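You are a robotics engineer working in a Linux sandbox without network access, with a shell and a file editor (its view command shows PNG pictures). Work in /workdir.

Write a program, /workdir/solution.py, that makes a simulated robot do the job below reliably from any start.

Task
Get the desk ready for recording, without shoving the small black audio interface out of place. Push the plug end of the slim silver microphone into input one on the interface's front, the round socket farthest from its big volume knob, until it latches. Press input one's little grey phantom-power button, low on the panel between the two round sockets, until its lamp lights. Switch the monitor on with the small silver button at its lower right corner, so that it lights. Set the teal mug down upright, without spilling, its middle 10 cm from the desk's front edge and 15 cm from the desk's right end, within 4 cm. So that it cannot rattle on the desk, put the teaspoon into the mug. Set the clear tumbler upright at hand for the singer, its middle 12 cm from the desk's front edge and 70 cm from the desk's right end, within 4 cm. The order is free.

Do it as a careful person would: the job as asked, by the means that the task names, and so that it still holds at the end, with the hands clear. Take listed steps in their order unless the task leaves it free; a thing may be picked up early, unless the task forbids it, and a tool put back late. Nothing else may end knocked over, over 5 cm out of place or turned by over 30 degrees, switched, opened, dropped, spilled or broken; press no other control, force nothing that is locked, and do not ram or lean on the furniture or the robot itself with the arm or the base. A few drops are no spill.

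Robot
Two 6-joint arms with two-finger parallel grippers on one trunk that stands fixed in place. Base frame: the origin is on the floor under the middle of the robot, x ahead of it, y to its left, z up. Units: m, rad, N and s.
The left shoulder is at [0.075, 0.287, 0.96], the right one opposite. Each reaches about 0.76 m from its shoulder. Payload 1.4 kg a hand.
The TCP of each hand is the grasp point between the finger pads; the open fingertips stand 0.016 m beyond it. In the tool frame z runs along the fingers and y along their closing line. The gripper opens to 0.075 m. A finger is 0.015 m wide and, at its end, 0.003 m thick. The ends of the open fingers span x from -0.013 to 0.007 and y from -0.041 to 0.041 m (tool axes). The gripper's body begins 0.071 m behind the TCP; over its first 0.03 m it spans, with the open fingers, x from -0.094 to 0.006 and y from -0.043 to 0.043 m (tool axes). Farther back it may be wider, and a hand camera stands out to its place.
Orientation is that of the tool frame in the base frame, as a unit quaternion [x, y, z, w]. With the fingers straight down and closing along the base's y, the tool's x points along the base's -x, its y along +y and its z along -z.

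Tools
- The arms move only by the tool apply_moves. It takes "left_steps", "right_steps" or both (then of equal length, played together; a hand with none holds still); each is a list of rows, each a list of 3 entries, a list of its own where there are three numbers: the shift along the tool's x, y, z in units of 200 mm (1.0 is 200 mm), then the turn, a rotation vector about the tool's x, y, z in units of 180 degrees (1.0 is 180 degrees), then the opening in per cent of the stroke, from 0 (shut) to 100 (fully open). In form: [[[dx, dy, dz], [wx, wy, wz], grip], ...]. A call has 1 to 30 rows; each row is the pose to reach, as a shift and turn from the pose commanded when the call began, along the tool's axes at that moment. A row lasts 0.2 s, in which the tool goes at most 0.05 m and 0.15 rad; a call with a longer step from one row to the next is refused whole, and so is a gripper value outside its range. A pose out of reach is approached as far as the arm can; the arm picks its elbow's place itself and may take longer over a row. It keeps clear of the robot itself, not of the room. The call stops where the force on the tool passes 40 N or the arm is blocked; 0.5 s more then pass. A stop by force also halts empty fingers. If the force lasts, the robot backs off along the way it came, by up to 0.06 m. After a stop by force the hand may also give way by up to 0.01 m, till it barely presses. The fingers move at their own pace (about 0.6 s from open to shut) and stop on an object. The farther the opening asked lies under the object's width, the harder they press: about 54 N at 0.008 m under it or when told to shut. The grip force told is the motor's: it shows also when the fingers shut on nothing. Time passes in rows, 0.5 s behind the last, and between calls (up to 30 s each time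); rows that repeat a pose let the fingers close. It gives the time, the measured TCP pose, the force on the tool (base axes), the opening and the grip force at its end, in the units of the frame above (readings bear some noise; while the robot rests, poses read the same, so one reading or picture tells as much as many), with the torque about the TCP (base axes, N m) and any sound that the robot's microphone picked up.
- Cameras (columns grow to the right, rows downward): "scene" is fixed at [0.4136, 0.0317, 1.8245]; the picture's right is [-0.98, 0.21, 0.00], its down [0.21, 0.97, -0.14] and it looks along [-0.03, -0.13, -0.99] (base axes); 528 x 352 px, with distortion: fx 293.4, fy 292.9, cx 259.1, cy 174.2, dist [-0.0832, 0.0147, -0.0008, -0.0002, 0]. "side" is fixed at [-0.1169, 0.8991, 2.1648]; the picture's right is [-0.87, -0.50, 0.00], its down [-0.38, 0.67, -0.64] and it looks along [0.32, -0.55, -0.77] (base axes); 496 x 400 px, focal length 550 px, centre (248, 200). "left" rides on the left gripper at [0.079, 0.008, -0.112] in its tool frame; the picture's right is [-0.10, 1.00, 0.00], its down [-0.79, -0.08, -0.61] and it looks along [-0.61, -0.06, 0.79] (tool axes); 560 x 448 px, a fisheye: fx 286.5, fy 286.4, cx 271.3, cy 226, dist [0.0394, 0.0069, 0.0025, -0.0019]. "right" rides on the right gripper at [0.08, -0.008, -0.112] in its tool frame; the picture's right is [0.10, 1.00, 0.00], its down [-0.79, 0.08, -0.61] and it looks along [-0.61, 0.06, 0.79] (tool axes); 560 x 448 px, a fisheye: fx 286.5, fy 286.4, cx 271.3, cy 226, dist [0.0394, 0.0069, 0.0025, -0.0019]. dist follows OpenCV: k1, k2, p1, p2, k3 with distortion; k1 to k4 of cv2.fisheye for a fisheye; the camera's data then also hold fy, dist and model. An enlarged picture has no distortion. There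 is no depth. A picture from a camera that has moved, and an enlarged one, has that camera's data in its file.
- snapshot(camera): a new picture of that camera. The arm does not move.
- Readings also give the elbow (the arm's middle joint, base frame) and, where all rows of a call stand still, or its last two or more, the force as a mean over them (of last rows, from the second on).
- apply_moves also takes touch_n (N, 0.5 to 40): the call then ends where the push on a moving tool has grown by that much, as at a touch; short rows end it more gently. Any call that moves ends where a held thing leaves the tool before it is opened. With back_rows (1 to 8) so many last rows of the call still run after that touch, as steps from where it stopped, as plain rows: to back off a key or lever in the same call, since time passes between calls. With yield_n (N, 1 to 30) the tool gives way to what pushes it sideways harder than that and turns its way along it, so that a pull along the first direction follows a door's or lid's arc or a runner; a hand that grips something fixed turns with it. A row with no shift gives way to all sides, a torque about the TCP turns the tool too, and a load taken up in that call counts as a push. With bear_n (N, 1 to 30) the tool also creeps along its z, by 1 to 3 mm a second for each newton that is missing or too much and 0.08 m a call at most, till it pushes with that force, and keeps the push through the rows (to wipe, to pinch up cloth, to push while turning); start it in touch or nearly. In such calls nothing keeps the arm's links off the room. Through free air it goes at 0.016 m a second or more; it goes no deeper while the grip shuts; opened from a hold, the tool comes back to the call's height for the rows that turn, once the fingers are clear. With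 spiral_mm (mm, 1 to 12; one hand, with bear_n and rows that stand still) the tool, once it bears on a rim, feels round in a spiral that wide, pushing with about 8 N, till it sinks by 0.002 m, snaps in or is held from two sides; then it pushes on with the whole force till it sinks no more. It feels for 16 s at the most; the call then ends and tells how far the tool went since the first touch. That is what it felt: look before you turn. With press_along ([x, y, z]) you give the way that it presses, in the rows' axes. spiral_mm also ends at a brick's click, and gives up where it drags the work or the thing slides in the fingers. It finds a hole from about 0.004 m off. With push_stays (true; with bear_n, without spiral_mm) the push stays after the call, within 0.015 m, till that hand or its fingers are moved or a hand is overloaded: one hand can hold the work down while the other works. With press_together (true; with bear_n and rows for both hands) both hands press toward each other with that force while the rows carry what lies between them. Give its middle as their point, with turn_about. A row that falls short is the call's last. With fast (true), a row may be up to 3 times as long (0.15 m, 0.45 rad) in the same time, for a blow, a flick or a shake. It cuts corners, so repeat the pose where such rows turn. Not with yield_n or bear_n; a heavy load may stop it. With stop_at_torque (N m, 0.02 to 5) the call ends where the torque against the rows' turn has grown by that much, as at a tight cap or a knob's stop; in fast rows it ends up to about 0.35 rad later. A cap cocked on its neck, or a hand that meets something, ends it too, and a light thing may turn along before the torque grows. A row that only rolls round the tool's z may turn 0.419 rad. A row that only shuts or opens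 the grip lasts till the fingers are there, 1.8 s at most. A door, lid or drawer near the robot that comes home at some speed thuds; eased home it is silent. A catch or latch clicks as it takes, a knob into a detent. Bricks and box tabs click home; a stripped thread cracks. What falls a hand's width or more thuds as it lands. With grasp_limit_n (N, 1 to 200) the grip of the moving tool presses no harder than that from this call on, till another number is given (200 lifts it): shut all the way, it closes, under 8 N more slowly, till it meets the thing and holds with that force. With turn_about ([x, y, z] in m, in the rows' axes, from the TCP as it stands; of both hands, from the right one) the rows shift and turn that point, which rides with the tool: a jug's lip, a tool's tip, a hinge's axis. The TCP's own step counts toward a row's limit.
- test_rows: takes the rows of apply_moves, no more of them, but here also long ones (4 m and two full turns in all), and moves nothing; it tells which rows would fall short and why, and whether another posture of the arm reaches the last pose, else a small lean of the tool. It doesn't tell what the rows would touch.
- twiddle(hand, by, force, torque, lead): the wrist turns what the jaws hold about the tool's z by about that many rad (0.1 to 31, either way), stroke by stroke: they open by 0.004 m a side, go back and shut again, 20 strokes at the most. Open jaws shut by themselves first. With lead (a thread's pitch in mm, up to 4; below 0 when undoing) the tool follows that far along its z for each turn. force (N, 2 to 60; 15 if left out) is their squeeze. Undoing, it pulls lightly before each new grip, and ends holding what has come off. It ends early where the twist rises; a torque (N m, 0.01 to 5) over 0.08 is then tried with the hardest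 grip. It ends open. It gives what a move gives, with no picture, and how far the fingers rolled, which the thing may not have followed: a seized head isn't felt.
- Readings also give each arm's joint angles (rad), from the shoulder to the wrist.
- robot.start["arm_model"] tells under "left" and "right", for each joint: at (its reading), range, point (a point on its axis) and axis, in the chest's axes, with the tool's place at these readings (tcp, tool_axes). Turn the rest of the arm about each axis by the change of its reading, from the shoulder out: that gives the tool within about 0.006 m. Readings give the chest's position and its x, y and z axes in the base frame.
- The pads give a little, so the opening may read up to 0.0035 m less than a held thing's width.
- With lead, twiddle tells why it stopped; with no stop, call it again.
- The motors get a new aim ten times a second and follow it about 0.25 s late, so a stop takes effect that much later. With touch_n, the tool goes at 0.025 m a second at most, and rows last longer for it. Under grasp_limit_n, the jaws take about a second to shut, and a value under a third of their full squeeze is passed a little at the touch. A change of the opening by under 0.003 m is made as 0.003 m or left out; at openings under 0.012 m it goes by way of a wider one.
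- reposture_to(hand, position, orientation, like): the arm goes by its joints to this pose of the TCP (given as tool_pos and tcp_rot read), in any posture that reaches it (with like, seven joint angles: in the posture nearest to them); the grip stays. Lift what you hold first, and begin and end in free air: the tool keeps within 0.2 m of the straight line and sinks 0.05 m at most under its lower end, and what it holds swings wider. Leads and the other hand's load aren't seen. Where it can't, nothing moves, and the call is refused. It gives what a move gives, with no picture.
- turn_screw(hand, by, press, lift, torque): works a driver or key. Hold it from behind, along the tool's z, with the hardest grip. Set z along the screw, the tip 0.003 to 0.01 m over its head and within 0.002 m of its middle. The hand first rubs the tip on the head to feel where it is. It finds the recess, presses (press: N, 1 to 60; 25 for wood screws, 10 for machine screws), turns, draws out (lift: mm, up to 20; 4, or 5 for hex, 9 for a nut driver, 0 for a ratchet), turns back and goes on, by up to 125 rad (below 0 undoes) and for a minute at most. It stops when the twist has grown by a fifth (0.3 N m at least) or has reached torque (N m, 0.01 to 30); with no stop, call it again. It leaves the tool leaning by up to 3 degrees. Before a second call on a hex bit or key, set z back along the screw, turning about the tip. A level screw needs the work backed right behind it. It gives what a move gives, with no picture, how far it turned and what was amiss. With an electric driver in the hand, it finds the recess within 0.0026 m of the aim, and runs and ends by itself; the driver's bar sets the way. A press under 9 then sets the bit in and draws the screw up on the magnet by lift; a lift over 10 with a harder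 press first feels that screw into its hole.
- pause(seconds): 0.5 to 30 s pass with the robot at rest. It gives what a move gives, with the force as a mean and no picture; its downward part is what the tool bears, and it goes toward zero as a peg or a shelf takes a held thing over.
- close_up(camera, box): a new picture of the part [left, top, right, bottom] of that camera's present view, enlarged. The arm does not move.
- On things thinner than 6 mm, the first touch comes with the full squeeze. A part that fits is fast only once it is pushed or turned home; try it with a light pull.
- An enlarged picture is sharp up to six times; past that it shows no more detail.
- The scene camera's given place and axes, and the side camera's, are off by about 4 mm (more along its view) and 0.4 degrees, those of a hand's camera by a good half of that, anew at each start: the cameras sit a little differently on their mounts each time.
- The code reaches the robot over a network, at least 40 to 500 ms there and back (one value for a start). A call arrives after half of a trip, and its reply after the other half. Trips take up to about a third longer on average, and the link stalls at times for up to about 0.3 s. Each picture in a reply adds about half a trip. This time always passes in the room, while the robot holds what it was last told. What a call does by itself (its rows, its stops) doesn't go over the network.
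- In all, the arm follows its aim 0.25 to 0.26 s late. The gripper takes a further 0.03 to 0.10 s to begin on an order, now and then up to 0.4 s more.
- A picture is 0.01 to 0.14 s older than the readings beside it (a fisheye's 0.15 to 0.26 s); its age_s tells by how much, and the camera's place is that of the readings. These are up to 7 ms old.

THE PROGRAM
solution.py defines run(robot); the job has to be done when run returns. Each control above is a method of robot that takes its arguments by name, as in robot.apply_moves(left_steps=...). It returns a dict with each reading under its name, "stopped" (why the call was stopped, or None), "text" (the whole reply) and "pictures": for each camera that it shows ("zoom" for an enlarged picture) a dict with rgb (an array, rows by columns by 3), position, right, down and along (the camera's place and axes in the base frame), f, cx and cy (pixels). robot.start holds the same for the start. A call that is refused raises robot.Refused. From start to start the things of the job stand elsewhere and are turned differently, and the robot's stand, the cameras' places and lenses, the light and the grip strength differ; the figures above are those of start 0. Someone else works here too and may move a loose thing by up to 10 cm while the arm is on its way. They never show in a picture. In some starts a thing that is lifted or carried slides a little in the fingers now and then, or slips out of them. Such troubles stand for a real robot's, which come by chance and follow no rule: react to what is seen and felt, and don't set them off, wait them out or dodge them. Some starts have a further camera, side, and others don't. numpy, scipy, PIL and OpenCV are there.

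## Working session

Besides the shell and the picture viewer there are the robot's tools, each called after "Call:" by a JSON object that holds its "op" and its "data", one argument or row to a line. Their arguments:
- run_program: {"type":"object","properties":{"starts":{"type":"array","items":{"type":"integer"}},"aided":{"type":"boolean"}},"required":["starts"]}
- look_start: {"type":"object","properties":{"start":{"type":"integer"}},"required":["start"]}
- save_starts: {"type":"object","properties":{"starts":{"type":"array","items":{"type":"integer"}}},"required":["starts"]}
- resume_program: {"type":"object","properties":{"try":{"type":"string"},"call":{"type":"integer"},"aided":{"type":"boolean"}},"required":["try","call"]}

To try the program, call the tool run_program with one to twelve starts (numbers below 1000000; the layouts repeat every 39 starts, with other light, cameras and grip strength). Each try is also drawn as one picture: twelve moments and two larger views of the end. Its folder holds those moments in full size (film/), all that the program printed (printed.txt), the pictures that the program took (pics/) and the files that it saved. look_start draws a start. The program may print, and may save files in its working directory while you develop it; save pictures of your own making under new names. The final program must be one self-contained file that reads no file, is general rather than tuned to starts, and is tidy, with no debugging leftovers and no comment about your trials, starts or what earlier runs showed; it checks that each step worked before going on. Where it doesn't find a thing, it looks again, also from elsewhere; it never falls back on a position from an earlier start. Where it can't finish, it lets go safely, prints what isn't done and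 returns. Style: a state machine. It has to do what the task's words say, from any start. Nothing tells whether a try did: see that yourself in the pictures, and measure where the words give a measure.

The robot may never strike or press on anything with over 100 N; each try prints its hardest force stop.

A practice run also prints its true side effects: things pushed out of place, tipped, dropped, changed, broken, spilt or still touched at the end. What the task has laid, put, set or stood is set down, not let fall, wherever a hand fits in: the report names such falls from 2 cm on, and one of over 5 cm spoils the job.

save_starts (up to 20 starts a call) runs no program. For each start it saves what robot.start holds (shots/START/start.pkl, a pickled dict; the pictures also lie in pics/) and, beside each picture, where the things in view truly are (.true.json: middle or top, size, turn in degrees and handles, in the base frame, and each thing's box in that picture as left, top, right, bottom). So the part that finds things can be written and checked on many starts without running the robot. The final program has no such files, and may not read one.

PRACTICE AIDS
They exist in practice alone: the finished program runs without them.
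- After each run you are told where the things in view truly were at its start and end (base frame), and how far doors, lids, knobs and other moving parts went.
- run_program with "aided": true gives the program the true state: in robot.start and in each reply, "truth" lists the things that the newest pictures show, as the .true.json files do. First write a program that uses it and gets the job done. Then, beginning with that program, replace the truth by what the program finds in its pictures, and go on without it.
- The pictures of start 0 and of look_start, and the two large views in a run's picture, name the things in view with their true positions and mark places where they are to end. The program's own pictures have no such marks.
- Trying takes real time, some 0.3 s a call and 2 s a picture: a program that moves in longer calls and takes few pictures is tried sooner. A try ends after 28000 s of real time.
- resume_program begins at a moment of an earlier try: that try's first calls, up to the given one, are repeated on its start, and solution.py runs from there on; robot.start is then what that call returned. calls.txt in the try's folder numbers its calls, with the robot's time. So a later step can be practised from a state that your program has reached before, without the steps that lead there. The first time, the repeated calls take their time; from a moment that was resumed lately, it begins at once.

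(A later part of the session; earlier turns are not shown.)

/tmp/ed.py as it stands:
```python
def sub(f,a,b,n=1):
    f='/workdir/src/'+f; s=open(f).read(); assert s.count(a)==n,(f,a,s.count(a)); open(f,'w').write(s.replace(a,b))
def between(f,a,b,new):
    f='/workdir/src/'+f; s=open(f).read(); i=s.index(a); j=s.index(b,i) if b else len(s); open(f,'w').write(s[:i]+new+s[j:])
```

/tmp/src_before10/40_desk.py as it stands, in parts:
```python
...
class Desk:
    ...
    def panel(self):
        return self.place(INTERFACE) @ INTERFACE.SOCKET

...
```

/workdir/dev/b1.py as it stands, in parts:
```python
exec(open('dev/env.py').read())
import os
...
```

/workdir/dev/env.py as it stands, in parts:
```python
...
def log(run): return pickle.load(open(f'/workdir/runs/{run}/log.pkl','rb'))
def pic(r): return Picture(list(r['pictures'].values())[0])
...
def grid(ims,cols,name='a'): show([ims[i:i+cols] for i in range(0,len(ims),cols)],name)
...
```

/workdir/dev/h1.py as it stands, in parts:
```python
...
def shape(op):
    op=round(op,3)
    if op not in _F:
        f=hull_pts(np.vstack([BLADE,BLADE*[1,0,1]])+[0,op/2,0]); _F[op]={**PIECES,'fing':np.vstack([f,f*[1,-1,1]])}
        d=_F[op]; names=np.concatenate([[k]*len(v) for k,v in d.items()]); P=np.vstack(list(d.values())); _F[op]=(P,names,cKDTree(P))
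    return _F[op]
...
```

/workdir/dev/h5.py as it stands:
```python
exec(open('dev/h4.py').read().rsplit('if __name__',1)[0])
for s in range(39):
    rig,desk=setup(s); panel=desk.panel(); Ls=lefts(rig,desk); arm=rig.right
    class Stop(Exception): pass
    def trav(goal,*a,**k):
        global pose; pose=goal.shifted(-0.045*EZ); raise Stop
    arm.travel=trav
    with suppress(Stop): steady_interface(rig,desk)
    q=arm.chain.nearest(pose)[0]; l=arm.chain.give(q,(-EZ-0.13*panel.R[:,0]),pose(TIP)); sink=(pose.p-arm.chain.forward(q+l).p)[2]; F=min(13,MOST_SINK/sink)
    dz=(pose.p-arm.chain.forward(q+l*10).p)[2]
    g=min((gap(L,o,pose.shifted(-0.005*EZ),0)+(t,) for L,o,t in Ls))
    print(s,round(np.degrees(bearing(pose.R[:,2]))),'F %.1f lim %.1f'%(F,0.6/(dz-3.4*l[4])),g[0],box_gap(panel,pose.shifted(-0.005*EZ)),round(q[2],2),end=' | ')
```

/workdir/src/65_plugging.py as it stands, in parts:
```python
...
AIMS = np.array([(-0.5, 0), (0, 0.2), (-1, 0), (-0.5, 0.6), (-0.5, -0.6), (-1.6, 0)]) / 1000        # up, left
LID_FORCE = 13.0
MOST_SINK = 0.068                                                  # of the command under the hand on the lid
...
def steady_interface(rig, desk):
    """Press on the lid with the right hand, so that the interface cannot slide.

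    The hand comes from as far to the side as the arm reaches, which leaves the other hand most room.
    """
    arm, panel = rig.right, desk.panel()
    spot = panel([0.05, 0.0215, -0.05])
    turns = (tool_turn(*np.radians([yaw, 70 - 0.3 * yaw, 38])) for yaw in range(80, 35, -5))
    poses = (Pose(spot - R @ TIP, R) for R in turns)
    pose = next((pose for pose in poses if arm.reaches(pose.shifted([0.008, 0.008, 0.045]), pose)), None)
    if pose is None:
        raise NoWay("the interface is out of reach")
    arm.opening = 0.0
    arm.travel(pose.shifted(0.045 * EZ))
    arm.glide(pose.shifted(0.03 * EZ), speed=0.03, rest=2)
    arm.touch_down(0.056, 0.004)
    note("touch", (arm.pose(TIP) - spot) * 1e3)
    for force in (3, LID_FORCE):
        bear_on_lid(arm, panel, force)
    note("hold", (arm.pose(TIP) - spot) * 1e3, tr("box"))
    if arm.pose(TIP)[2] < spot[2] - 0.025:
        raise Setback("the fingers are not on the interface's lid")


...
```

Call:
{"op": "run_program", "data": {
  "starts": [128,139,175,135,136,96,100,89,58,57,61,50],
  "aided": true
}}

```text
start 128: the program ran to its end; ended at 364 s after 58 calls; force stops 0; side effects: none; picture: runs/051_start128/film.png
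truly, at the start (base frame, m): audio interface middle [0.655, -0.057, 0.761], turned -84.0 degrees; mug middle [0.424, -0.318, 0.775], turned 165.0 degrees; desk front top [0.485, 0.25, 0.728], turned -90.0 degrees; teaspoon middle [0.413, -0.222, 0.735], turned 11.0 degrees; tumbler middle [0.526, 0.374, 0.774], turned 73.0 degrees; condenser microphone middle [0.432, 0.2, 0.738], turned -90.0 degrees; monitor mix knob middle [0.587, -0.059, 0.78], turned to 135.0 degrees (shut 0.0, open 270.0); main volume knob middle [0.592, -0.129, 0.776], turned to 45.0 degrees (shut 0.0, open 270.0); headphone plug middle [0.602, -0.158, 0.755], turned -84.0 degrees
truly, at the end (base frame, m): audio interface middle [0.652, -0.067, 0.752], turned -81.0 degrees; mug middle [0.424, -0.318, 0.775], turned 165.0 degrees; desk front top [0.485, 0.25, 0.728], turned -90.0 degrees; teaspoon middle [0.413, -0.222, 0.735], turned 11.0 degrees; tumbler middle [0.526, 0.374, 0.774], turned 73.0 degrees
truly, parts that move: monitor mix knob turns from 0 (shut) to 270 (open) degrees: 135 at the start, 135 to 135 on the way, 135 at the end; main volume knob turns from 0 (shut) to 270 (open) degrees: 45 at the start, 45 to 45 on the way, 45 at the end; monitor power button slides from 0 (shut) to 2 (open) mm: -0 at the start, -0 to -0 on the way, -0 at the end; input two release tab turns from 0 (shut) to 30 (open) degrees: -0 at the start, -0 to -0 on the way, -0 at the end; input two gain knob turns from 0 (shut) to 270 (open) degrees: 0 at the start, 0 to 0 on the way, 0 at the end; input one gain knob turns from 0 (shut) to 270 (open) degrees: 0 at the start, 0 to 0 on the way, 0 at the end; input one release tab turns from 0 (shut) to 30 (open) degrees: -0 at the start, -0 to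 -0 on the way, -0 at the end; headphone volume knob turns from 0 (shut) to 270 (open) degrees: 0 at the start, 0 to 0 on the way, 0 at the end

start 139: the program ran to its end; ended at 383 s after 62 calls; force stops 0; side effects: none; picture: runs/051_start139/film.png
truly, at the start (base frame, m): audio interface middle [0.605, -0.007, 0.761], turned -84.0 degrees; mug middle [0.499, -0.276, 0.775], turned 90.0 degrees; desk front top [0.435, 0.3, 0.728], turned -90.0 degrees; teaspoon middle [0.372, -0.058, 0.735], turned -91.0 degrees; tumbler middle [0.47, 0.391, 0.774], turned 17.0 degrees; condenser microphone middle [0.382, 0.25, 0.738], turned -90.0 degrees; input one gain knob middle [0.53, 0.053, 0.78], turned to 0.0 degrees (shut 0.0, open 270.0); monitor mix knob middle [0.537, -0.009, 0.78], turned to 135.0 degrees (shut 0.0, open 270.0); input two gain knob middle [0.534, 0.01, 0.781], turned to 0.0 degrees (shut 0.0, open 270.0); main volume knob middle [0.542, -0.079, 0.776], turned to 45.0 degrees (shut 0.0, open 270.0); headphone plug middle [0.552, -0.108, 0.755], turned -84.0 degrees; memory card middle [0.596, 0.232, 0.729], turned -78.0 degrees
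truly, at the end (base frame, m): audio interface middle [0.606, -0.008, 0.761], turned -84.0 degrees; mug middle [0.499, -0.276, 0.775], turned 90.0 degrees; desk front top [0.435, 0.3, 0.728], turned -90.0 degrees; teaspoon middle [0.372, -0.058, 0.735], turned -91.0 degrees; tumbler middle [0.47, 0.391, 0.774], turned 17.0 degrees
truly, parts that move: input one gain knob turns from 0 (shut) to 270 (open) degrees: 0 at the start, 0 to 0 on the way, 0 at the end; monitor mix knob turns from 0 (shut) to 270 (open) degrees: 135 at the start, 135 to 135 on the way, 135 at the end; input two gain knob turns from 0 (shut) to 270 (open) degrees: 0 at the start, 0 to 0 on the way, 0 at the end; main volume knob turns from 0 (shut) to 270 (open) degrees: 45 at the start, 45 to 45 on the way, 45 at the end; monitor power button slides from 0 (shut) to 2 (open) mm: -0 at the start, -0 to -0 on the way, -0 at the end; input two release tab turns from 0 (shut) to 30 (open) degrees: -0 at the start, -0 to -0 on the way, -0 at the end; input one release tab turns from 0 (shut) to 30 (open) degrees: -0 at the start, -0 to -0 on the way, -0 at the end; headphone volume knob turns from 0 (shut) to 270 (open) degrees: 0 at the start, 0 to 0 on the way, 0 at the end

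start 175: the program ran to its end; ended at 379 s after 62 calls; force stops 0; side effects: none; picture: runs/051_start175/film.png
truly, at the start (base frame, m): audio interface middle [0.655, -0.057, 0.761], turned -84.0 degrees; mug middle [0.477, -0.313, 0.775], turned 1.0 degrees; desk front top [0.485, 0.25, 0.728], turned -90.0 degrees; teaspoon middle [0.471, -0.093, 0.735], turned -113.0 degrees; tumbler middle [0.594, 0.249, 0.774], turned -151.0 degrees; condenser microphone middle [0.432, 0.2, 0.738], turned -90.0 degrees; headphone volume knob middle [0.597, -0.158, 0.783], turned to 0.0 degrees (shut 0.0, open 270.0); main volume knob middle [0.592, -0.129, 0.776], turned to 45.0 degrees (shut 0.0, open 270.0); monitor mix knob middle [0.587, -0.059, 0.78], turned to 135.0 degrees (shut 0.0, open 270.0); input two gain knob middle [0.584, -0.04, 0.781], turned to 0.0 degrees (shut 0.0, open 270.0); headphone plug middle [0.602, -0.158, 0.755], turned -84.0 degrees; input one gain knob middle [0.58, 0.003, 0.78], turned to 0.0 degrees (shut 0.0, open 270.0)
truly, at the end (base frame, m): audio interface middle [0.656, -0.058, 0.761], turned -84.0 degrees; mug middle [0.477, -0.313, 0.775], turned 1.0 degrees; desk front top [0.485, 0.25, 0.728], turned -90.0 degrees; teaspoon middle [0.471, -0.093, 0.735], turned -113.0 degrees; tumbler middle [0.594, 0.249, 0.774], turned -151.0 degrees
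truly, parts that move: headphone volume knob turns from 0 (shut) to 270 (open) degrees: 0 at the start, 0 to 0 on the way, 0 at the end; main volume knob turns from 0 (shut) to 270 (open) degrees: 45 at the start, 45 to 45 on the way, 45 at the end; monitor mix knob turns from 0 (shut) to 270 (open) degrees: 135 at the start, 135 to 135 on the way, 135 at the end; input two gain knob turns from 0 (shut) to 270 (open) degrees: 0 at the start, 0 to 0 on the way, 0 at the end; input one gain knob turns from 0 (shut) to 270 (open) degrees: 0 at the start, 0 to 0 on the way, 0 at the end; input two release tab turns from 0 (shut) to 30 (open) degrees: -0 at the start, -0 to -0 on the way, -0 at the end; input one release tab turns from 0 (shut) to 30 (open) degrees: -0 at the start, -0 to -0 on the way, -0 at the end; enter key slides from 0 (shut) to 2 (open) mm: -0 at the start, -0 to -0 on the way, -0 at the end

start 135: the program ran to its end; ended at 381 s after 65 calls; force stops 0; side effects: none; picture: runs/051_start135/film.png
truly, at the start (base frame, m): audio interface middle [0.605, -0.007, 0.761], turned -84.0 degrees; mug middle [0.433, -0.293, 0.775], turned -92.0 degrees; desk front top [0.435, 0.3, 0.728], turned -90.0 degrees; teaspoon middle [0.377, -0.151, 0.735], turned 154.0 degrees; tumbler middle [0.524, 0.33, 0.774], turned -156.0 degrees; condenser microphone middle [0.382, 0.25, 0.738], turned -90.0 degrees; input one gain knob middle [0.53, 0.053, 0.78], turned to 0.0 degrees (shut 0.0, open 270.0); monitor mix knob middle [0.537, -0.009, 0.78], turned to 135.0 degrees (shut 0.0, open 270.0); main volume knob middle [0.542, -0.079, 0.776], turned to 45.0 degrees (shut 0.0, open 270.0); headphone plug middle [0.552, -0.108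, 0.755], turned -84.0 degrees; memory card middle [0.596, 0.232, 0.729], turned -78.0 degrees
truly, at the end (base frame, m): audio interface middle [0.606, -0.009, 0.761], turned -84.0 degrees; mug middle [0.433, -0.293, 0.775], turned -92.0 degrees; desk front top [0.435, 0.3, 0.728], turned -90.0 degrees; teaspoon middle [0.377, -0.151, 0.735], turned 154.0 degrees; tumbler middle [0.524, 0.33, 0.774], turned -156.0 degrees
truly, parts that move: input one gain knob turns from 0 (shut) to 270 (open) degrees: 0 at the start, 0 to 0 on the way, 0 at the end; monitor mix knob turns from 0 (shut) to 270 (open) degrees: 135 at the start, 135 to 135 on the way, 135 at the end; main volume knob turns from 0 (shut) to 270 (open) degrees: 45 at the start, 45 to 45 on the way, 45 at the end; input two release tab turns from 0 (shut) to 30 (open) degrees: -0 at the start, -0 to -0 on the way, -0 at the end; input one release tab turns from 0 (shut) to 30 (open) degrees: -0 at the start, -0 to -0 on the way, -0 at the end; input two gain knob turns from 0 (shut) to 270 (open) degrees: 0 at the start, 0 to 0 on the way, 0 at the end; headphone volume knob turns from 0 (shut) to 270 (open) degrees: 0 at the start, 0 to 0 on the way, 0 at the end; enter key slides from 0 (shut) to 2 (open) mm: -0 at the start, -0 to -0 on the way, -0 at the end

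start 136: the program ran to its end; ended at 380 s after 62 calls; force stops 0; side effects: none; picture: runs/051_start136/film.png
truly, at the start (base frame, m): audio interface middle [0.655, -0.057, 0.761], turned -84.0 degrees; mug middle [0.477, -0.313, 0.775], turned 1.0 degrees; desk front top [0.485, 0.25, 0.728], turned -90.0 degrees; teaspoon middle [0.471, -0.093, 0.735], turned -113.0 degrees; tumbler middle [0.594, 0.249, 0.774], turned -151.0 degrees; condenser microphone middle [0.432, 0.2, 0.738], turned -90.0 degrees; input one gain knob middle [0.58, 0.003, 0.78], turned to 0.0 degrees (shut 0.0, open 270.0); input two gain knob middle [0.584, -0.04, 0.781], turned to 0.0 degrees (shut 0.0, open 270.0); monitor mix knob middle [0.587, -0.059, 0.78], turned to 135.0 degrees (shut 0.0, open 270.0)
truly, at the end (base frame, m): audio interface middle [0.656, -0.058, 0.761], turned -84.0 degrees; input one phantom power button middle [0.583, 0.002, 0.761], slid to -0.0 (shut 0.0, open 0.002); mug middle [0.477, -0.313, 0.775], turned 1.0 degrees; desk front top [0.485, 0.25, 0.728], turned -90.0 degrees; teaspoon middle [0.471, -0.093, 0.735], turned -113.0 degrees; tumbler middle [0.594, 0.249, 0.774], turned -151.0 degrees
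truly, parts that move: input one gain knob turns from 0 (shut) to 270 (open) degrees: 0 at the start, 0 to 0 on the way, 0 at the end; input two gain knob turns from 0 (shut) to 270 (open) degrees: 0 at the start, 0 to 0 on the way, 0 at the end; monitor mix knob turns from 0 (shut) to 270 (open) degrees: 135 at the start, 135 to 135 on the way, 135 at the end; monitor power button slides from 0 (shut) to 2 (open) mm: -0 at the start, -0 to -0 on the way, -0 at the end; input one phantom power button slides from 0 (shut) to 2 (open) mm: -0 at the start, -0 to -0 on the way, -0 at the end; input two release tab turns from 0 (shut) to 30 (open) degrees: -0 at the start, -0 to -0 on the way, -0 at the end; input one release tab turns from 0 (shut) to 30 (open) degrees: -0 at the start, -0 to -0 on the way, -0 at the end; main volume knob turns from 0 (shut) to 270 (open) degrees: 45 at the start, 45 to 45 on the way, 45 at the end

start 96: the program ran to its end; ended at 282 s after 59 calls; force stops 0; side effects: none; picture: runs/051_start96/film.png
truly, at the start (base frame, m): audio interface middle [0.605, -0.007, 0.761], turned -84.0 degrees; mug middle [0.433, -0.293, 0.775], turned -92.0 degrees; desk front top [0.435, 0.3, 0.728], turned -90.0 degrees; teaspoon middle [0.377, -0.151, 0.735], turned 154.0 degrees; tumbler middle [0.524, 0.33, 0.774], turned -156.0 degrees; condenser microphone middle [0.382, 0.25, 0.738], turned -90.0 degrees; input one gain knob middle [0.53, 0.053, 0.78], turned to 0.0 degrees (shut 0.0, open 270.0); input two gain knob middle [0.534, 0.01, 0.781], turned to 0.0 degrees (shut 0.0, open 270.0); monitor mix knob middle [0.537, -0.009, 0.78], turned to 135.0 degrees (shut 0.0, open 270.0); main volume knob middle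 [0.542, -0.079, 0.776], turned to 45.0 degrees (shut 0.0, open 270.0); headphone volume knob middle [0.547, -0.108, 0.783], turned to 0.0 degrees (shut 0.0, open 270.0); memory card middle [0.596, 0.232, 0.729], turned -78.0 degrees; headphone plug middle [0.552, -0.108, 0.755], turned -84.0 degrees
truly, at the end (base frame, m): audio interface middle [0.594, -0.004, 0.752], turned -88.0 degrees; mug middle [0.433, -0.293, 0.775], turned -92.0 degrees; desk front top [0.435, 0.3, 0.728], turned -90.0 degrees; teaspoon middle [0.377, -0.151, 0.735], turned 154.0 degrees; tumbler middle [0.524, 0.33, 0.774], turned -156.0 degrees
truly, parts that move: input one gain knob turns from 0 (shut) to 270 (open) degrees: 0 at the start, 0 to 0 on the way, 0 at the end; input two gain knob turns from 0 (shut) to 270 (open) degrees: 0 at the start, 0 to 0 on the way, 0 at the end; monitor mix knob turns from 0 (shut) to 270 (open) degrees: 135 at the start, 135 to 135 on the way, 135 at the end; main volume knob turns from 0 (shut) to 270 (open) degrees: 45 at the start, 45 to 45 on the way, 45 at the end; headphone volume knob turns from 0 (shut) to 270 (open) degrees: 0 at the start, 0 to 0 on the way, 0 at the end; input two release tab turns from 0 (shut) to 30 (open) degrees: -0 at the start, -0 to -0 on the way, -0 at the end; input one release tab turns from 0 (shut) to 30 (open) degrees: -0 at the start, -0 to -0 on the way, -0 at the end; right speaker power switch turns from -11 (shut) to 11 (open) degrees: -11 at the start, -11 to -11 on the way, -11 at the end

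start 100: the program ran to its end; ended at 372 s after 61 calls; force stops 0; side effects: none; picture: runs/051_start100/film.png
truly, at the start (base frame, m): audio interface middle [0.605, -0.007, 0.761], turned -84.0 degrees; mug middle [0.499, -0.276, 0.775], turned 90.0 degrees; desk front top [0.435, 0.3, 0.728], turned -90.0 degrees; teaspoon middle [0.372, -0.058, 0.735], turned -91.0 degrees; tumbler middle [0.47, 0.391, 0.774], turned 17.0 degrees; condenser microphone middle [0.382, 0.25, 0.738], turned -90.0 degrees; input one gain knob middle [0.53, 0.053, 0.78], turned to 0.0 degrees (shut 0.0, open 270.0); main volume knob middle [0.542, -0.079, 0.776], turned to 45.0 degrees (shut 0.0, open 270.0); monitor mix knob middle [0.537, -0.008, 0.78], turned to 135.0 degrees (shut 0.0, open 270.0); input two gain knob middle [0.534, 0.01, 0.781], turned to 0.0 degrees (shut 0.0, open 270.0); headphone plug middle [0.552, -0.108, 0.755], turned -84.0 degrees; memory card middle [0.596, 0.232, 0.729], turned -78.0 degrees
truly, at the end (base frame, m): audio interface middle [0.606, -0.008, 0.761], turned -84.0 degrees; mug middle [0.499, -0.276, 0.775], turned 90.0 degrees; desk front top [0.435, 0.3, 0.728], turned -90.0 degrees; teaspoon middle [0.372, -0.058, 0.735], turned -91.0 degrees; tumbler middle [0.47, 0.391, 0.774], turned 17.0 degrees
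truly, parts that move: input one gain knob turns from 0 (shut) to 270 (open) degrees: 0 at the start, 0 to 0 on the way, 0 at the end; main volume knob turns from 0 (shut) to 270 (open) degrees: 45 at the start, 45 to 45 on the way, 45 at the end; monitor mix knob turns from 0 (shut) to 270 (open) degrees: 135 at the start, 135 to 135 on the way, 135 at the end; input two gain knob turns from 0 (shut) to 270 (open) degrees: 0 at the start, 0 to 0 on the way, 0 at the end; monitor power button slides from 0 (shut) to 2 (open) mm: -0 at the start, -0 to -0 on the way, -0 at the end; input two release tab turns from 0 (shut) to 30 (open) degrees: -0 at the start, -0 to -0 on the way, -0 at the end; input one release tab turns from 0 (shut) to 30 (open) degrees: -0 at the start, -0 to -0 on the way, -0 at the end; headphone volume knob turns from 0 (shut) to 270 (open) degrees: 0 at the start, 0 to 0 on the way, 0 at the end

start 89: the program ran to its end; ended at 375 s after 59 calls; force stops 0; side effects: none; picture: runs/051_start89/film.png
truly, at the start (base frame, m): audio interface middle [0.655, -0.057, 0.761], turned -84.0 degrees; mug middle [0.424, -0.318, 0.775], turned 165.0 degrees; desk front top [0.485, 0.25, 0.728], turned -90.0 degrees; teaspoon middle [0.413, -0.222, 0.735], turned 11.0 degrees; tumbler middle [0.526, 0.374, 0.774], turned 73.0 degrees; condenser microphone middle [0.432, 0.2, 0.738], turned -90.0 degrees; headphone volume knob middle [0.597, -0.158, 0.783], turned to 0.0 degrees (shut 0.0, open 270.0); main volume knob middle [0.592, -0.129, 0.776], turned to 45.0 degrees (shut 0.0, open 270.0); monitor mix knob middle [0.587, -0.059, 0.78], turned to 135.0 degrees (shut 0.0, open 270.0); input two gain knob middle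 [0.584, -0.04, 0.781], turned to 0.0 degrees (shut 0.0, open 270.0); headphone plug middle [0.602, -0.158, 0.755], turned -84.0 degrees
truly, at the end (base frame, m): audio interface middle [0.644, -0.054, 0.752], turned -88.0 degrees; mug middle [0.424, -0.318, 0.775], turned 165.0 degrees; desk front top [0.485, 0.25, 0.728], turned -90.0 degrees; teaspoon middle [0.413, -0.222, 0.735], turned 11.0 degrees; tumbler middle [0.526, 0.374, 0.774], turned 73.0 degrees
truly, parts that move: headphone volume knob turns from 0 (shut) to 270 (open) degrees: 0 at the start, 0 to 0 on the way, 0 at the end; main volume knob turns from 0 (shut) to 270 (open) degrees: 45 at the start, 45 to 45 on the way, 45 at the end; monitor mix knob turns from 0 (shut) to 270 (open) degrees: 135 at the start, 135 to 135 on the way, 135 at the end; input two gain knob turns from 0 (shut) to 270 (open) degrees: 0 at the start, 0 to 0 on the way, 0 at the end; input two release tab turns from 0 (shut) to 30 (open) degrees: -0 at the start, -0 to -0 on the way, -0 at the end; input one gain knob turns from 0 (shut) to 270 (open) degrees: 0 at the start, 0 to 0 on the way, 0 at the end; input one release tab turns from 0 (shut) to 30 (open) degrees: -0 at the start, -0 to -0 on the way, -0 at the end; enter key slides from 0 (shut) to 2 (open) mm: -0 at the start, -0 to -0 on the way, -0 at the end

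start 58: the program ran to its end; ended at 398 s after 63 calls; force stops 0; side effects: none; picture: runs/051_start58/film.png
truly, at the start (base frame, m): audio interface middle [0.655, -0.057, 0.761], turned -84.0 degrees; mug middle [0.477, -0.313, 0.775], turned 1.0 degrees; desk front top [0.485, 0.25, 0.728], turned -90.0 degrees; teaspoon middle [0.471, -0.093, 0.735], turned -113.0 degrees; tumbler middle [0.594, 0.249, 0.774], turned -151.0 degrees; condenser microphone middle [0.432, 0.2, 0.738], turned -90.0 degrees; input one gain knob middle [0.58, 0.003, 0.78], turned to 0.0 degrees (shut 0.0, open 270.0); input two gain knob middle [0.584, -0.04, 0.781], turned to 0.0 degrees (shut 0.0, open 270.0); monitor mix knob middle [0.587, -0.058, 0.78], turned to 135.0 degrees (shut 0.0, open 270.0)
truly, at the end (base frame, m): audio interface middle [0.656, -0.057, 0.761], turned -84.0 degrees; mug middle [0.477, -0.313, 0.775], turned 1.0 degrees; desk front top [0.485, 0.25, 0.728], turned -90.0 degrees; teaspoon middle [0.471, -0.093, 0.735], turned -113.0 degrees; tumbler middle [0.594, 0.249, 0.774], turned -151.0 degrees
truly, parts that move: input one gain knob turns from 0 (shut) to 270 (open) degrees: 0 at the start, 0 to 0 on the way, 0 at the end; input two gain knob turns from 0 (shut) to 270 (open) degrees: 0 at the start, 0 to 0 on the way, 0 at the end; monitor mix knob turns from 0 (shut) to 270 (open) degrees: 135 at the start, 135 to 135 on the way, 135 at the end; monitor power button slides from 0 (shut) to 2 (open) mm: -0 at the start, -0 to -0 on the way, -0 at the end; input two release tab turns from 0 (shut) to 30 (open) degrees: -0 at the start, -0 to -0 on the way, -0 at the end; input one release tab turns from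 0 (shut) to 30 (open) degrees: -0 at the start, -0 to -0 on the way, -0 at the end; main volume knob turns from 0 (shut) to 270 (open) degrees: 45 at the start, 45 to 45 on the way, 45 at the end; headphone volume knob turns from 0 (shut) to 270 (open) degrees: 0 at the start, 0 to 0 on the way, 0 at the end

start 57: the program ran to its end; ended at 321 s after 60 calls; force stops 0; side effects: none; picture: runs/051_start57/film.png
truly, at the start (base frame, m): audio interface middle [0.605, -0.007, 0.761], turned -84.0 degrees; mug middle [0.433, -0.293, 0.775], turned -92.0 degrees; desk front top [0.435, 0.3, 0.728], turned -90.0 degrees; teaspoon middle [0.377, -0.151, 0.735], turned 154.0 degrees; tumbler middle [0.524, 0.33, 0.774], turned -156.0 degrees; condenser microphone middle [0.382, 0.25, 0.738], turned -90.0 degrees; input one gain knob middle [0.53, 0.053, 0.78], turned to 0.0 degrees (shut 0.0, open 270.0); monitor mix knob middle [0.537, -0.009, 0.78], turned to 135.0 degrees (shut 0.0, open 270.0); main volume knob middle [0.542, -0.079, 0.776], turned to 45.0 degrees (shut 0.0, open 270.0); headphone plug middle [0.552, -0.108, 0.755], turned -84.0 degrees; memory card middle [0.596, 0.232, 0.729], turned -78.0 degrees
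truly, at the end (base frame, m): audio interface middle [0.598, -0.005, 0.751], turned -86.0 degrees; input one phantom power button middle [0.527, 0.056, 0.741], slid to -0.0 (shut 0.0, open 0.002); mug middle [0.433, -0.293, 0.775], turned -92.0 degrees; desk front top [0.435, 0.3, 0.728], turned -90.0 degrees; teaspoon middle [0.377, -0.151, 0.735], turned 154.0 degrees; tumbler middle [0.524, 0.33, 0.774], turned -156.0 degrees
truly, parts that move: input one gain knob turns from 0 (shut) to 270 (open) degrees: 0 at the start, 0 to 0 on the way, 0 at the end; monitor mix knob turns from 0 (shut) to 270 (open) degrees: 135 at the start, 135 to 135 on the way, 135 at the end; main volume knob turns from 0 (shut) to 270 (open) degrees: 45 at the start, 45 to 45 on the way, 45 at the end; monitor power button slides from 0 (shut) to 2 (open) mm: -0 at the start, -0 to -0 on the way, -0 at the end; input one phantom power button slides from 0 (shut) to 2 (open) mm: -0 at the start, -0 to -0 on the way, -0 at the end; input two release tab turns from 0 (shut) to 30 (open) degrees: -0 at the start, -0 to -0 on the way, -0 at the end; input one release tab turns from 0 (shut) to 30 (open) degrees: -0 at the start, -0 to -0 on the way, -0 at the end; input two gain knob turns from 0 (shut) to 270 (open) degrees: 0 at the start, 0 to 0 on the way, 0 at the end

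start 61: the program ran to its end; ended at 389 s after 61 calls; force stops 0; side effects: none; picture: runs/051_start61/film.png
truly, at the start (base frame, m): audio interface middle [0.605, -0.007, 0.761], turned -84.0 degrees; mug middle [0.499, -0.276, 0.775], turned 90.0 degrees; desk front top [0.435, 0.3, 0.728], turned -90.0 degrees; teaspoon middle [0.372, -0.058, 0.735], turned -91.0 degrees; tumbler middle [0.47, 0.391, 0.774], turned 17.0 degrees; condenser microphone middle [0.382, 0.25, 0.738], turned -90.0 degrees; input one gain knob middle [0.53, 0.053, 0.78], turned to 0.0 degrees (shut 0.0, open 270.0); input two gain knob middle [0.534, 0.01, 0.781], turned to 0.0 degrees (shut 0.0, open 270.0); monitor mix knob middle [0.537, -0.009, 0.78], turned to 135.0 degrees (shut 0.0, open 270.0); memory card middle [0.596, 0.232, 0.729], turned -78.0 degrees; main volume knob middle [0.542, -0.079, 0.776], turned to 45.0 degrees (shut 0.0, open 270.0); headphone volume knob middle [0.547, -0.108, 0.783], turned to 0.0 degrees (shut 0.0, open 270.0)
truly, at the end (base frame, m): audio interface middle [0.606, -0.008, 0.761], turned -84.0 degrees; mug middle [0.499, -0.276, 0.775], turned 90.0 degrees; desk front top [0.435, 0.3, 0.728], turned -90.0 degrees; teaspoon middle [0.372, -0.058, 0.735], turned -91.0 degrees; tumbler middle [0.47, 0.391, 0.774], turned 17.0 degrees
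truly, parts that move: input one gain knob turns from 0 (shut) to 270 (open) degrees: 0 at the start, 0 to 0 on the way, 0 at the end; input two gain knob turns from 0 (shut) to 270 (open) degrees: 0 at the start, 0 to 0 on the way, 0 at the end; monitor mix knob turns from 0 (shut) to 270 (open) degrees: 135 at the start, 135 to 135 on the way, 135 at the end; main volume knob turns from 0 (shut) to 270 (open) degrees: 45 at the start, 45 to 45 on the way, 45 at the end; headphone volume knob turns from 0 (shut) to 270 (open) degrees: 0 at the start, 0 to 0 on the way, 0 at the end; input two release tab turns from 0 (shut) to 30 (open) degrees: -0 at the start, -0 to -0 on the way, -0 at the end; input one release tab turns from 0 (shut) to 30 (open) degrees: -0 at the start, -0 to -0 on the way, -0 at the end; right speaker power switch turns from -11 (shut) to 11 (open) degrees: -11 at the start, -11 to -11 on the way, -11 at the end

start 50: the program ran to its end; ended at 181 s after 45 calls; force stops 0; side effects: none; picture: runs/051_start50/film.png
truly, at the start (base frame, m): audio interface middle [0.655, -0.057, 0.761], turned -84.0 degrees; mug middle [0.424, -0.318, 0.775], turned 165.0 degrees; desk front top [0.485, 0.25, 0.728], turned -90.0 degrees; teaspoon middle [0.413, -0.222, 0.735], turned 11.0 degrees; tumbler middle [0.526, 0.374, 0.774], turned 73.0 degrees; condenser microphone middle [0.432, 0.2, 0.738], turned -90.0 degrees; monitor mix knob middle [0.587, -0.058, 0.78], turned to 135.0 degrees (shut 0.0, open 270.0); main volume knob middle [0.592, -0.129, 0.776], turned to 45.0 degrees (shut 0.0, open 270.0); headphone plug middle [0.602, -0.158, 0.755], turned -84.0 degrees
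truly, at the end (base frame, m): audio interface middle [0.647, -0.056, 0.751], turned -86.0 degrees; input one phantom power button middle [0.576, 0.005, 0.741], slid to -0.0 (shut 0.0, open 0.002); mug middle [0.424, -0.318, 0.775], turned 165.0 degrees; desk front top [0.485, 0.25, 0.728], turned -90.0 degrees; teaspoon middle [0.413, -0.222, 0.735], turned 11.0 degrees; tumbler middle [0.526, 0.374, 0.774], turned 73.0 degrees
truly, parts that move: monitor mix knob turns from 0 (shut) to 270 (open) degrees: 135 at the start, 135 to 135 on the way, 135 at the end; main volume knob turns from 0 (shut) to 270 (open) degrees: 45 at the start, 45 to 45 on the way, 45 at the end; monitor power button slides from 0 (shut) to 2 (open) mm: -0 at the start, -0 to -0 on the way, -0 at the end; input two release tab turns from 0 (shut) to 30 (open) degrees: -0 at the start, -0 to -0 on the way, -0 at the end; input two gain knob turns from 0 (shut) to 270 (open) degrees: 0 at the start, 0 to 0 on the way, 0 at the end; input one gain knob turns from 0 (shut) to 270 (open) degrees: 0 at the start, 0 to 0 on the way, 0 at the end; input one release tab turns from 0 (shut) to 30 (open) degrees: -0 at the start, -0 to -0 on the way, -0 at the end; headphone volume knob turns from 0 (shut) to 270 (open) degrees: 0 at the start, 0 to 0 on the way, 0 at the end
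```

```bash
cd /workdir; for s in 128 139 175 135 136 96 100 89 58 57 61 50; do f=runs/051_start$s/notes.txt; echo "$s $(grep -a variant $f | cut -d' ' -f3-) $(grep -a ' bear ' $f | tail -1 | cut -d' ' -f3-4) $(grep -a -c blocked $f)"; grep -a " st " $f | cut -d' ' -f4- | sed 's/\. / /g; s/\.\]/]/g; s/  */ /g' | awk '{a[NR]=$0} END{for(i=2;i<=NR-2;i++) if(i==2||i==5||i>=NR-3) print "    " a[i]}'; done
```

```text
128 variant 0 (50, -50, 0.13, 13, 0) 60 bear 8.47 0
    hold [-5 3 2] -85 90 P [-57 -99 -4] 87 tip [-13.2 12.5 -11.1] [-1.7, 1.1, 8.8]
    2 [-5 3 2] -84 90 P [-57 -99 -4] 87 tip [-15.1 15 -11.7] [-0.7, 0.7, 8.5]
    8 [-4 2 2] -84 90 P [ -57 -100 -4] 87 tip [-16.3 16.1 -12 ] [-0.8, 1.0, 9.3]
    9 [-4 2 2] -84 90 P [ -57 -100 -4] 87 tip [-16.3 16 -12 ] [-0.5, 0.6, 8.3]
139 variant 3 (50, -58, 0.13, 13, 1) 65 bear 9.06 0
    hold [-5 3 2] -85 90 P [-57 -98 -4] 87 tip [-16.3 12.5 -10.6] [-1.5, -0.3, 9.5]
    2 [-5 3 2] -85 90 P [-57 -99 -4] 87 tip [-17.5 15.8 -11.4] [0.1, 1.0, 8.9]
    8 [-4 2 2] -84 90 P [ -57 -100 -4] 87 tip [-18.1 17.1 -11.7] [-0.1, 1.2, 9.4]
    9 [-4 2 2] -84 90 P [ -57 -100 -4] 87 tip [-18.1 17.3 -11.8] [-0.1, 1.2, 9.7]
175 variant 2 (30, -58, 0.13, 5, 0) 60 bear 5 0
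    hold [-5 3 2] -85 90 P [-57 -98 -4] 87 tip [-6.7 7.7 -9.4] [-2.8, -0.9, 6.3]
    2 [-5 3 2] -85 90 P [-57 -99 -4] 87 tip [ -7.7 10.1 -10.1] [-0.6, -0.3, 5.9]
    8 [-5 2 2] -85 90 P [-57 -99 -4] 87 tip [ -8.1 11.4 -10.4] [0.1, 0.4, 5.5]
    9 [-5 2 2] -85 90 P [-57 -99 -4] 87 tip [ -8.1 11.4 -10.4] [0.1, 0.8, 5.3]
135 variant 1 (30, -58, 0.13, 13, 0) 65 bear 8.51 0
    hold [-5 3 2] -85 90 P [-57 -98 -4] 87 tip [ -9.6 7.2 -11.1] [-4.0, -1.3, 8.9]
    2 [-5 3 2] -85 90 P [-57 -99 -4] 87 tip [-10.3 10.1 -11.7] [-1.1, 0.5, 7.2]
    8 [-4 2 2] -84 90 P [ -57 -100 -3] 87 tip [-10.4 10.9 -12 ] [0.2, 1.1, 8.0]
    9 [-4 2 2] -84 90 P [ -57 -100 -3] 87 tip [-10.5 11 -12 ] [-0.4, 1.1, 9.2]
136 variant 2 (30, -58, 0.13, 5, 0) 55 bear 5 0
    hold [-5 3 2] -85 90 P [-57 -98 -4] 87 tip [-5.9 5 -8.7] [-2.4, -0.4, 6.0]
    2 [-5 3 2] -85 90 P [-57 -99 -4] 87 tip [-6.6 7.3 -9.2] [0.0, 0.8, 5.3]
    8 [-5 3 2] -85 90 P [-57 -99 -4] 87 tip [-7.1 8.1 -9.5] [0.4, 0.0, 5.3]
    9 [-5 3 2] -85 90 P [-57 -99 -4] 87 tip [-7.1 8.1 -9.5] [0.9, 0.6, 5.8]
96 variant 3 (50, -58, 0.13, 13, 1) 65 bear 8.98 0
    hold [-5 3 2] -85 90 P [-57 -98 -4] 87 tip [-10.7 13.5 -9.8] [1.9, 1.9, 8.2]
    2 [-5 3 2] -85 90 P [-57 -99 -4] 87 tip [-13 16.1 -10.6] [0.9, 1.5, 8.9]
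    5 [-5 3 2] -85 90 P [-57 -99 -4] 87 tip [-13.2 16.7 -10.8] [0.3, 1.1, 8.3]
    6 [-11 4 -9] -88 90 P [-68 -85 -19] 89 tip [-16 14.3 -14.5] [-3.0, -0.2, 7.4]
100 variant 2 (30, -58, 0.13, 5, 0) 65 bear 5 0
    hold [-5 4 2] -85 90 P [-57 -98 -4] 87 tip [-5.4 1.7 -9.2] [-4.3, -1.9, 5.2]
    2 [-5 3 2] -85 90 P [-57 -98 -4] 87 tip [-6.9 4 -9.9] [0.1, 0.8, 5.4]
    8 [-5 3 2] -85 90 P [-57 -99 -3] 87 tip [ -7.3 5.9 -10.2] [0.5, 0.8, 5.7]
    9 [-5 3 2] -85 90 P [-57 -99 -3] 87 tip [ -7.4 5.9 -10.2] [0.3, 1.2, 4.5]
89 variant 3 (50, -58, 0.13, 13, 1) 55 bear 8.11 0
    hold [-5 3 2] -84 90 P [-57 -99 -4] 87 tip [-18.9 18.2 -12.1] [-4.8, -1.4, 9.4]
    2 [-5 3 2] -85 90 P [-57 -99 -4] 87 tip [-18.8 19.6 -12.1] [-0.5, -0.7, 9.5]
    8 [-5 3 2] -85 90 P [-57 -98 -4] 87 tip [-19.1 20.3 -12.3] [0.4, 0.3, 9.0]
    9 [-5 2 2] -85 90 P [-57 -98 -4] 87 tip [-19.1 20.3 -12.3] [1.0, 1.0, 9.0]
58 variant 1 (30, -58, 0.13, 13, 0) 55 bear 7.68 0
    hold [-5 4 2] -85 90 P [-57 -98 -4] 87 tip [ -8.2 8.7 -10.3] [-3.2, -1.7, 8.5]
    2 [-5 3 2] -85 90 P [-57 -98 -4] 87 tip [ -7.8 9.7 -10.6] [-0.8, -0.2, 9.3]
    8 [-5 3 2] -85 90 P [-57 -98 -4] 87 tip [ -7.1 9.9 -10.7] [0.5, 1.9, 9.1]
    9 [-5 3 2] -85 90 P [-57 -98 -4] 87 tip [ -7.1 9.9 -10.8] [-0.1, 0.0, 7.6]
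57 variant 1 (30, -58, 0.13, 13, 0) 65 bear 8.86 0
    hold [-5 3 2] -85 90 P [-57 -98 -4] 87 tip [-11 4.8 -11.1] [0.5, 0.8, 8.6]
    2 [-5 3 2] -85 90 P [-57 -99 -4] 87 tip [-12.2 8.1 -11.8] [-1.9, 0.8, 9.0]
    6 [-5 2 -3] -85 90 P [ -56 -104 -10] 88 tip [-13.6 7.9 -13 ] [1.6, 1.5, 8.2]
    7 [ -7 2 -10] -86 90 P [ -58 -107 -20] 90 tip [-14.5 5.8 -15.3] [-0.3, 0.5, 8.9]
61 variant 0 (50, -50, 0.13, 13, 0) 70 bear 9.37 0
    hold [-5 3 2] -85 90 P [-57 -98 -4] 87 tip [ -8.4 7.7 -10 ] [-0.2, -0.2, 9.3]
    2 [-5 3 2] -85 90 P [-57 -99 -4] 87 tip [ -9.8 10.2 -10.4] [-0.8, 0.8, 8.9]
    8 [-4 2 2] -84 90 P [ -57 -100 -4] 87 tip [-10.7 10.8 -10.7] [-0.6, 0.7, 8.4]
    9 [-4 2 2] -84 90 P [ -56 -100 -4] 87 tip [-10.6 11 -10.6] [-0.7, 1.4, 9.3]
50 variant 3 (50, -58, 0.13, 13, 1) 60 bear 8.86 0
    hold [-5 3 2] -85 90 P [-57 -98 -4] 87 tip [-23 17 -12.8] [-4.0, -1.8, 8.0]
    2 [-5 3 2] -84 90 P [-57 -99 -4] 87 tip [-22.8 18.3 -12.9] [0.2, 0.6, 8.5]
    3 [ -8 1 -10] -86 90 P [ -59 -108 -19] 90 tip [-27.6 15.9 -19.4] [-0.9, -0.8, 8.0]
```

```bash
cd /workdir; cat > /tmp/e.py <<'E'
exec(open('/tmp/ed.py').read())
sub('65_plugging.py','spot = panel([0.05, 0.0215, -0.05])','spot = panel([0.036, 0.0215, -0.056])')
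sub('65_plugging.py','LID_FORCE = 13.0','LID_FORCE = 9.0')
E
python3 /tmp/e.py; sed -i 's/min(13,/min(LID_FORCE,/' dev/h5.py; sed -i 's/for s in range(39)/for s in (0,1,2,6,9,10,11,18,20,28,30,34)/; s/,g\[0\],/,g,/' dev/h5.py; python3 dev/h5.py; echo; W=200 tools/n.sh 050_start72 | grep -a -A40 "== switch_monitor_on" | head -70
```

```text
0 80 F 9.0 lim 22.1 (31, 'fing-fing', 'ph') 16 1.1 | 1 80 F 9.0 lim 28.6 (28, 'fing-fing', 'ph') 23 1.2 | 2 75 F 9.0 lim 19.9 (29, 'fing-fing', 'ph') 20 0.87 | 6 70 F 9.0 lim 14.9 (27, 'fing-fing', 'ph') 21 0.95 | 9 80 F 9.0 lim 28.0 (26, 'fing-fing', 'ph') 16 1.47 | 10 80 F 9.0 lim 21.0 (26, 'fing-fing', 'ph') 16 1.34 | 11 55 F 8.1 lim 9.6 (20, 'fing-fing', 'ph') 14 0.94 | 18 65 F 8.9 lim 11.4 (24, 'fing-fing', 'ph') 18 0.95 | 20 80 F 9.0 lim 28.2 (23, 'fing-fing', 'ph') 23 1.48 | 28 70 F 9.0 lim 15.0 (24, 'fing-fing', 'ph') 21 0.97 | 30 80 F 9.0 lim 17.6 (26, 'fing-fing', 'ph') 16 0.93 | 34 75 F 9.0 lim 20.0 (26, 'fing-fing', 'ph') 23 0.88 | 
#284 t495 == switch_monitor_on
#287 t503 bezel [458. 541.4 123.4]
#289 t507 bezel [467.8 544.6 132.2]
#289 t507 lamp 63 166
#293 t515   line [ 1.5 4.5 -0.4]
#295 t519   line [-0.624 0.666 -0.012]
#296 t519 gap [-4.3 0.1 29.4]
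#298 t523   line [-0.041 -0.454 1.326]
#300 t526   line [ 0.865 -1.1  -1.007]
#302 t530   line [-0.6 1.7 -0.9]
#304 t534   line [ 0.257 -0.623 -0.15 ]
#305 t537   ! click  ['glide', 'aim_joints', 'lean', 'push']
#305 t537 press 0 [ 0.6 -0.5 -1.7] None
#306 t539 press 1 [ 0.7 -0.4 -2. ] None
#307 t540 press 2 [ 0.3 -0.2 -2. ] None
#308 t543 out [ 0. -4. 44.8]
#311 t546 lamp 123 188
#311 t546 == look
#318 t556 == choose
#318 t556 == switch_monitor_on
#321 t564 bezel [456.2 541.9 124.4]
#323 t569 bezel [466.6 545.7 131.4]
#323 t569 lamp 119 174
#327 t576   line [ 0.9 3.9 -1.1]
#329 t580   line [ 0.073 -0.442 0.903]
#330 t580 gap [-2.2 1.7 27.3]
#332 t584   line [-0.743 1.157 -0.708]
#334 t588   line [-0.671 -1.223 -0.936]
#336 t592   line [ 0.5 -0.8 1.8]
#338 t596   line [-1.6 0.6 -0.8]
#339 t599 press 0 [ 0.9 1.2 -2.4] None
#340 t600 press 1 [ 0.8 1.4 -2.5] None
#341 t602 press 2 [ 1.2 1.4 -2.8] None
#342 t603 press 3 [ 0.8 1.6 -3.5] None
#343 t604   ! click, click, click  ['glide', 'aim_joints', 'lean', 'push']
#343 t604 press 4 [ 0.6 3.2 -3.9] None
#344 t606   ! click  ['glide', 'aim_joints', 'lean', 'push']
#344 t606 press 5 [ 1.1 3.9 -4.3] None
#345 t607 press 6 [ 1.1 4.4 -4.8] None
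#346 t610 out [ 0.5 -4.6 44.2]
#349 t613 lamp 58 160
#349 t613 == look
#356 t623 == choose
#356 t623 == switch_monitor_on
#359 t631 bezel [457.9 541.2 123.7]
#361 t635 bezel [468. 544.5 132.5]
#361 t635 lamp 62 170
#365 t643   line [ 0.  2.3 -0.5]
#367 t647   line [-0.656 1.141 -0.322]
#368 t647 gap [-3.8 -0.4 29.7]
#370 t651   line [ 0.601 -1.092 1.378]
#372 t654   line [ 0.1 0.5 -3.3]
#374 t658   line [-0.1 -0.1 2.1]
#376 t662   line [ 1.8 -0.1 0.8]
#377 t665 press 0 [-0.039 0.776 -0.836] None
#378 t667   ! click  ['glide', 'aim_joints', 'lean', 'push']
#378 t667 press 1 [ 0.3 0.9 -1.6] None
#379 t668 press 2 [ 0.4 1.1 -1.7] None
#380 t669 press 3 [ 0.5 1.2 -1.8] None
#381 t672 out [ 1.6 -3.7 45.1]
#384 t676 lamp 102 169
#384 t676 == look
#391 t685 == choose
#391 t685 == switch_monitor_on
#394 t694 bezel [456.9 541.4 124.4]
#396 t698 bezel [466.5 547.8 132.2]
#396 t698 lamp 100 180
#400 t705   line [ 0.9 2.8 -0.4]
#402 t709   line [-0.278 0.546 -0.475]
#403 t709 gap [-3.8 -0. 28.1]
```

```bash
cd /workdir; grep -a -E " lamp |click" runs/050_start72/notes.txt | cut -c1-50 | tr '\n' ';'; echo; grep -n "class Bezel" -A48 src/30_faces.py; for r in runs/037_* runs/041_* runs/046_* runs/050_*; do echo -n "$(basename $r | cut -c10-): "; grep -a -E " lamp " $r/notes.txt | cut -d' ' -f4,5 | head -2 | tr '\n' ';'; done
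```

```text
#190 t332   ! click  ['glide', 'aim_joints', 'lean;#191 t334   ! click  ['glide', 'aim_joints', 'lean;#289 t507 lamp 63 166;#305 t537   ! click  ['glide', 'aim_joints', 'lean;#311 t546 lamp 123 188;#323 t569 lamp 119 174;#343 t604   ! click, click, click  ['glide', 'aim_;#344 t606   ! click  ['glide', 'aim_joints', 'lean;#349 t613 lamp 58 160;#361 t635 lamp 62 170;#378 t667   ! click  ['glide', 'aim_joints', 'lean;#384 t676 lamp 102 169;#396 t698 lamp 100 180;#417 t733 lamp 70 184;#429 t756 lamp 65 175;#442 t779   ! click  ['glide', 'aim_joints', 'lean;#448 t788 lamp 65 175;#460 t810 lamp 66 175;#476 t838   ! click  ['glide', 'aim_joints', 'lean;#477 t839   ! click, click  ['glide', 'aim_joints';#482 t846 lamp 60 162;#494 t869 lamp 58 162;#510 t896   ! click  ['glide', 'aim_joints', 'lean;#511 t897   ! click  ['glide', 'aim_joints', 'lean;#516 t905 lamp 93 180;#528 t927 lamp 124 188;#543 t953   ! click, click  ['glide', 'aim_joints';#549 t962 lamp 63 172;
152:class Bezel(Face):
153-    """The right end of the monitor's pale lower rim. The origin is the foot of its button."""
154-
155-    name = "the monitor's button"
156-    middle, extent, enough = (5, 0, 0), 0.042, 3
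157-    button = np.array([0.0, 0.0, 0.0028])
158-    lamp = np.array([-0.0233, -0.0008, 0.0])
159-    curl = -11 * DEGREE                           # the screen is curved, so its end faces inward
160-
161-    def __init__(self):
162-        self.marks = {"button": ((0, 0, 1.7), drawn(7.5, 5, lambda x, y: ~block(x, y, 10.4, 6.8))),
163-                      "lamp": ((-23.3, -0.8, 0), drawn(3.5, 3.5, lambda x, y: np.hypot(x, y) > 1.5)),
164-                      "upper corner": ((41.76, 5.9, 0), drawn(2, 2, lambda x, y: (x < 0) & (y < 0))),
165-                      "lower corner": ((41.76, -6.1, 0), drawn(2, 2, lambda x, y: (x < 0) & (y > 0)))}
166-        self.sketch = drawn(44, 12, self.shade_at, self.SKETCH_GRAIN)
167-
168-    def shade_at(self, x, y):
169-        x = x + self.middle[0]
170-        return ((x < 42) & (np.abs(y) < 6)) - 0.8 * block(x, y, 11, 7) - 0.8 * (np.hypot(x + 23, y + 1) < 1.5)
171-
172-    @staticmethod
173-    def ink(flat):
174-        return flat.min(2)
175-
176-    def find(self, picture, guess, *doubts):
177-        """Its few marks give the place well but the turn poorly, so it keeps the turn of the guess."""
178-        return Pose(super().find(picture, guess, *doubts).p, guess.R)
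179-
180-    def lit(self, picture, pose):
181-        """Whether the lamp, a dark dot when off, is nearly as bright as the pale rim around it."""
182-        green = flattened(picture, pose.shifted(pose.R @ self.lamp), 3.5, 2.5, GRAIN)[0][..., 1]
183-        darkest, rim = cv2.blur(green, (5, 5)).min(), np.percentile(green, 70)
184-        note("lamp", darkest, rim)
185-        return bool(darkest > 0.7 * rim)
186-
187-
188-PANEL, BEZEL = Panel(), Bezel()
45: 58 153;55 153;46: 74 194;179 215;47: 65 176;152 166;49: 74 190;167 188;51: 55 158;148 162;52: 53 156;147 166;53: 63 178;164 190;54: 62 166;148 170;55: 67 180;68 178;56: 66 180;167 189;57: 70 185;150 178;58: 64 179;65 182;59: 70 183;142 162;60: 55 135;52 140;61: 73 197;161 183;62: 70 196;60 161;63: 61 164;139 174;64: 73 190;171 200;100: 68 177;139 174;136: 67 186;180 210;65: 66 172;155 177;66: 39 108;88 109;67: 55 148;138 149;68: 68 171;162 197;69: 57 161;47 137;70: 62 175;156 179;71: 63 175;157 196;89: 62 166;174 212;92: 55 163;156 172;96: 70 185;179 210;128: 58 170;160 185;135: 74 200;156 184;139: 65 179;137 164;175: 65 190;164 185;72: 63 166;123 188;73: 82 208;207 229;74: 67 174;57 163;75: 60 164;145 181;76: 56 155;145 175;77: 78 205;192 215;78: 56 149;137 164;87: 57 156;144 172;
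```

```bash
cd /workdir; cat > /tmp/t16.py <<'E'
exec(open('dev/env.py').read())
ims=[]
for run in sys.argv[1:]:
    L=log(run); N=open(f'runs/{run}/notes.txt').read()
    for m in re.finditer(r'#(\d+) t\d+ lamp (\S+) (\S+)',N):
        p=pic(L[int(m[1])][2]); im=cv2.resize(p.rgb,(200,int(200*p.rgb.shape[0]/p.rgb.shape[1])),interpolation=cv2.INTER_AREA)[:200].copy(); cv2.putText(im,f'{m[1]} {m[2]}',(3,14),0,0.45,(255,255,0)); ims.append(im)
grid(ims[:12],6)
E
python3 /tmp/t16.py 050_start72
```

```text
Traceback (most recent call last):
  File "/tmp/t16.py", line 6, in <module>
    p=pic(L[int(m[1])][2]); im=cv2.resize(p.rgb,(200,int(200*p.rgb.shape[0]/p.rgb.shape[1])),interpolation=cv2.INTER_AREA)[:200].copy(); cv2.putText(im,f'{m[1]} {m[2]}',(3,14),0,0.45,(255,255,0)); ims.append(im)
  File "<string>", line 6, in pic
KeyError: 'pictures'
```

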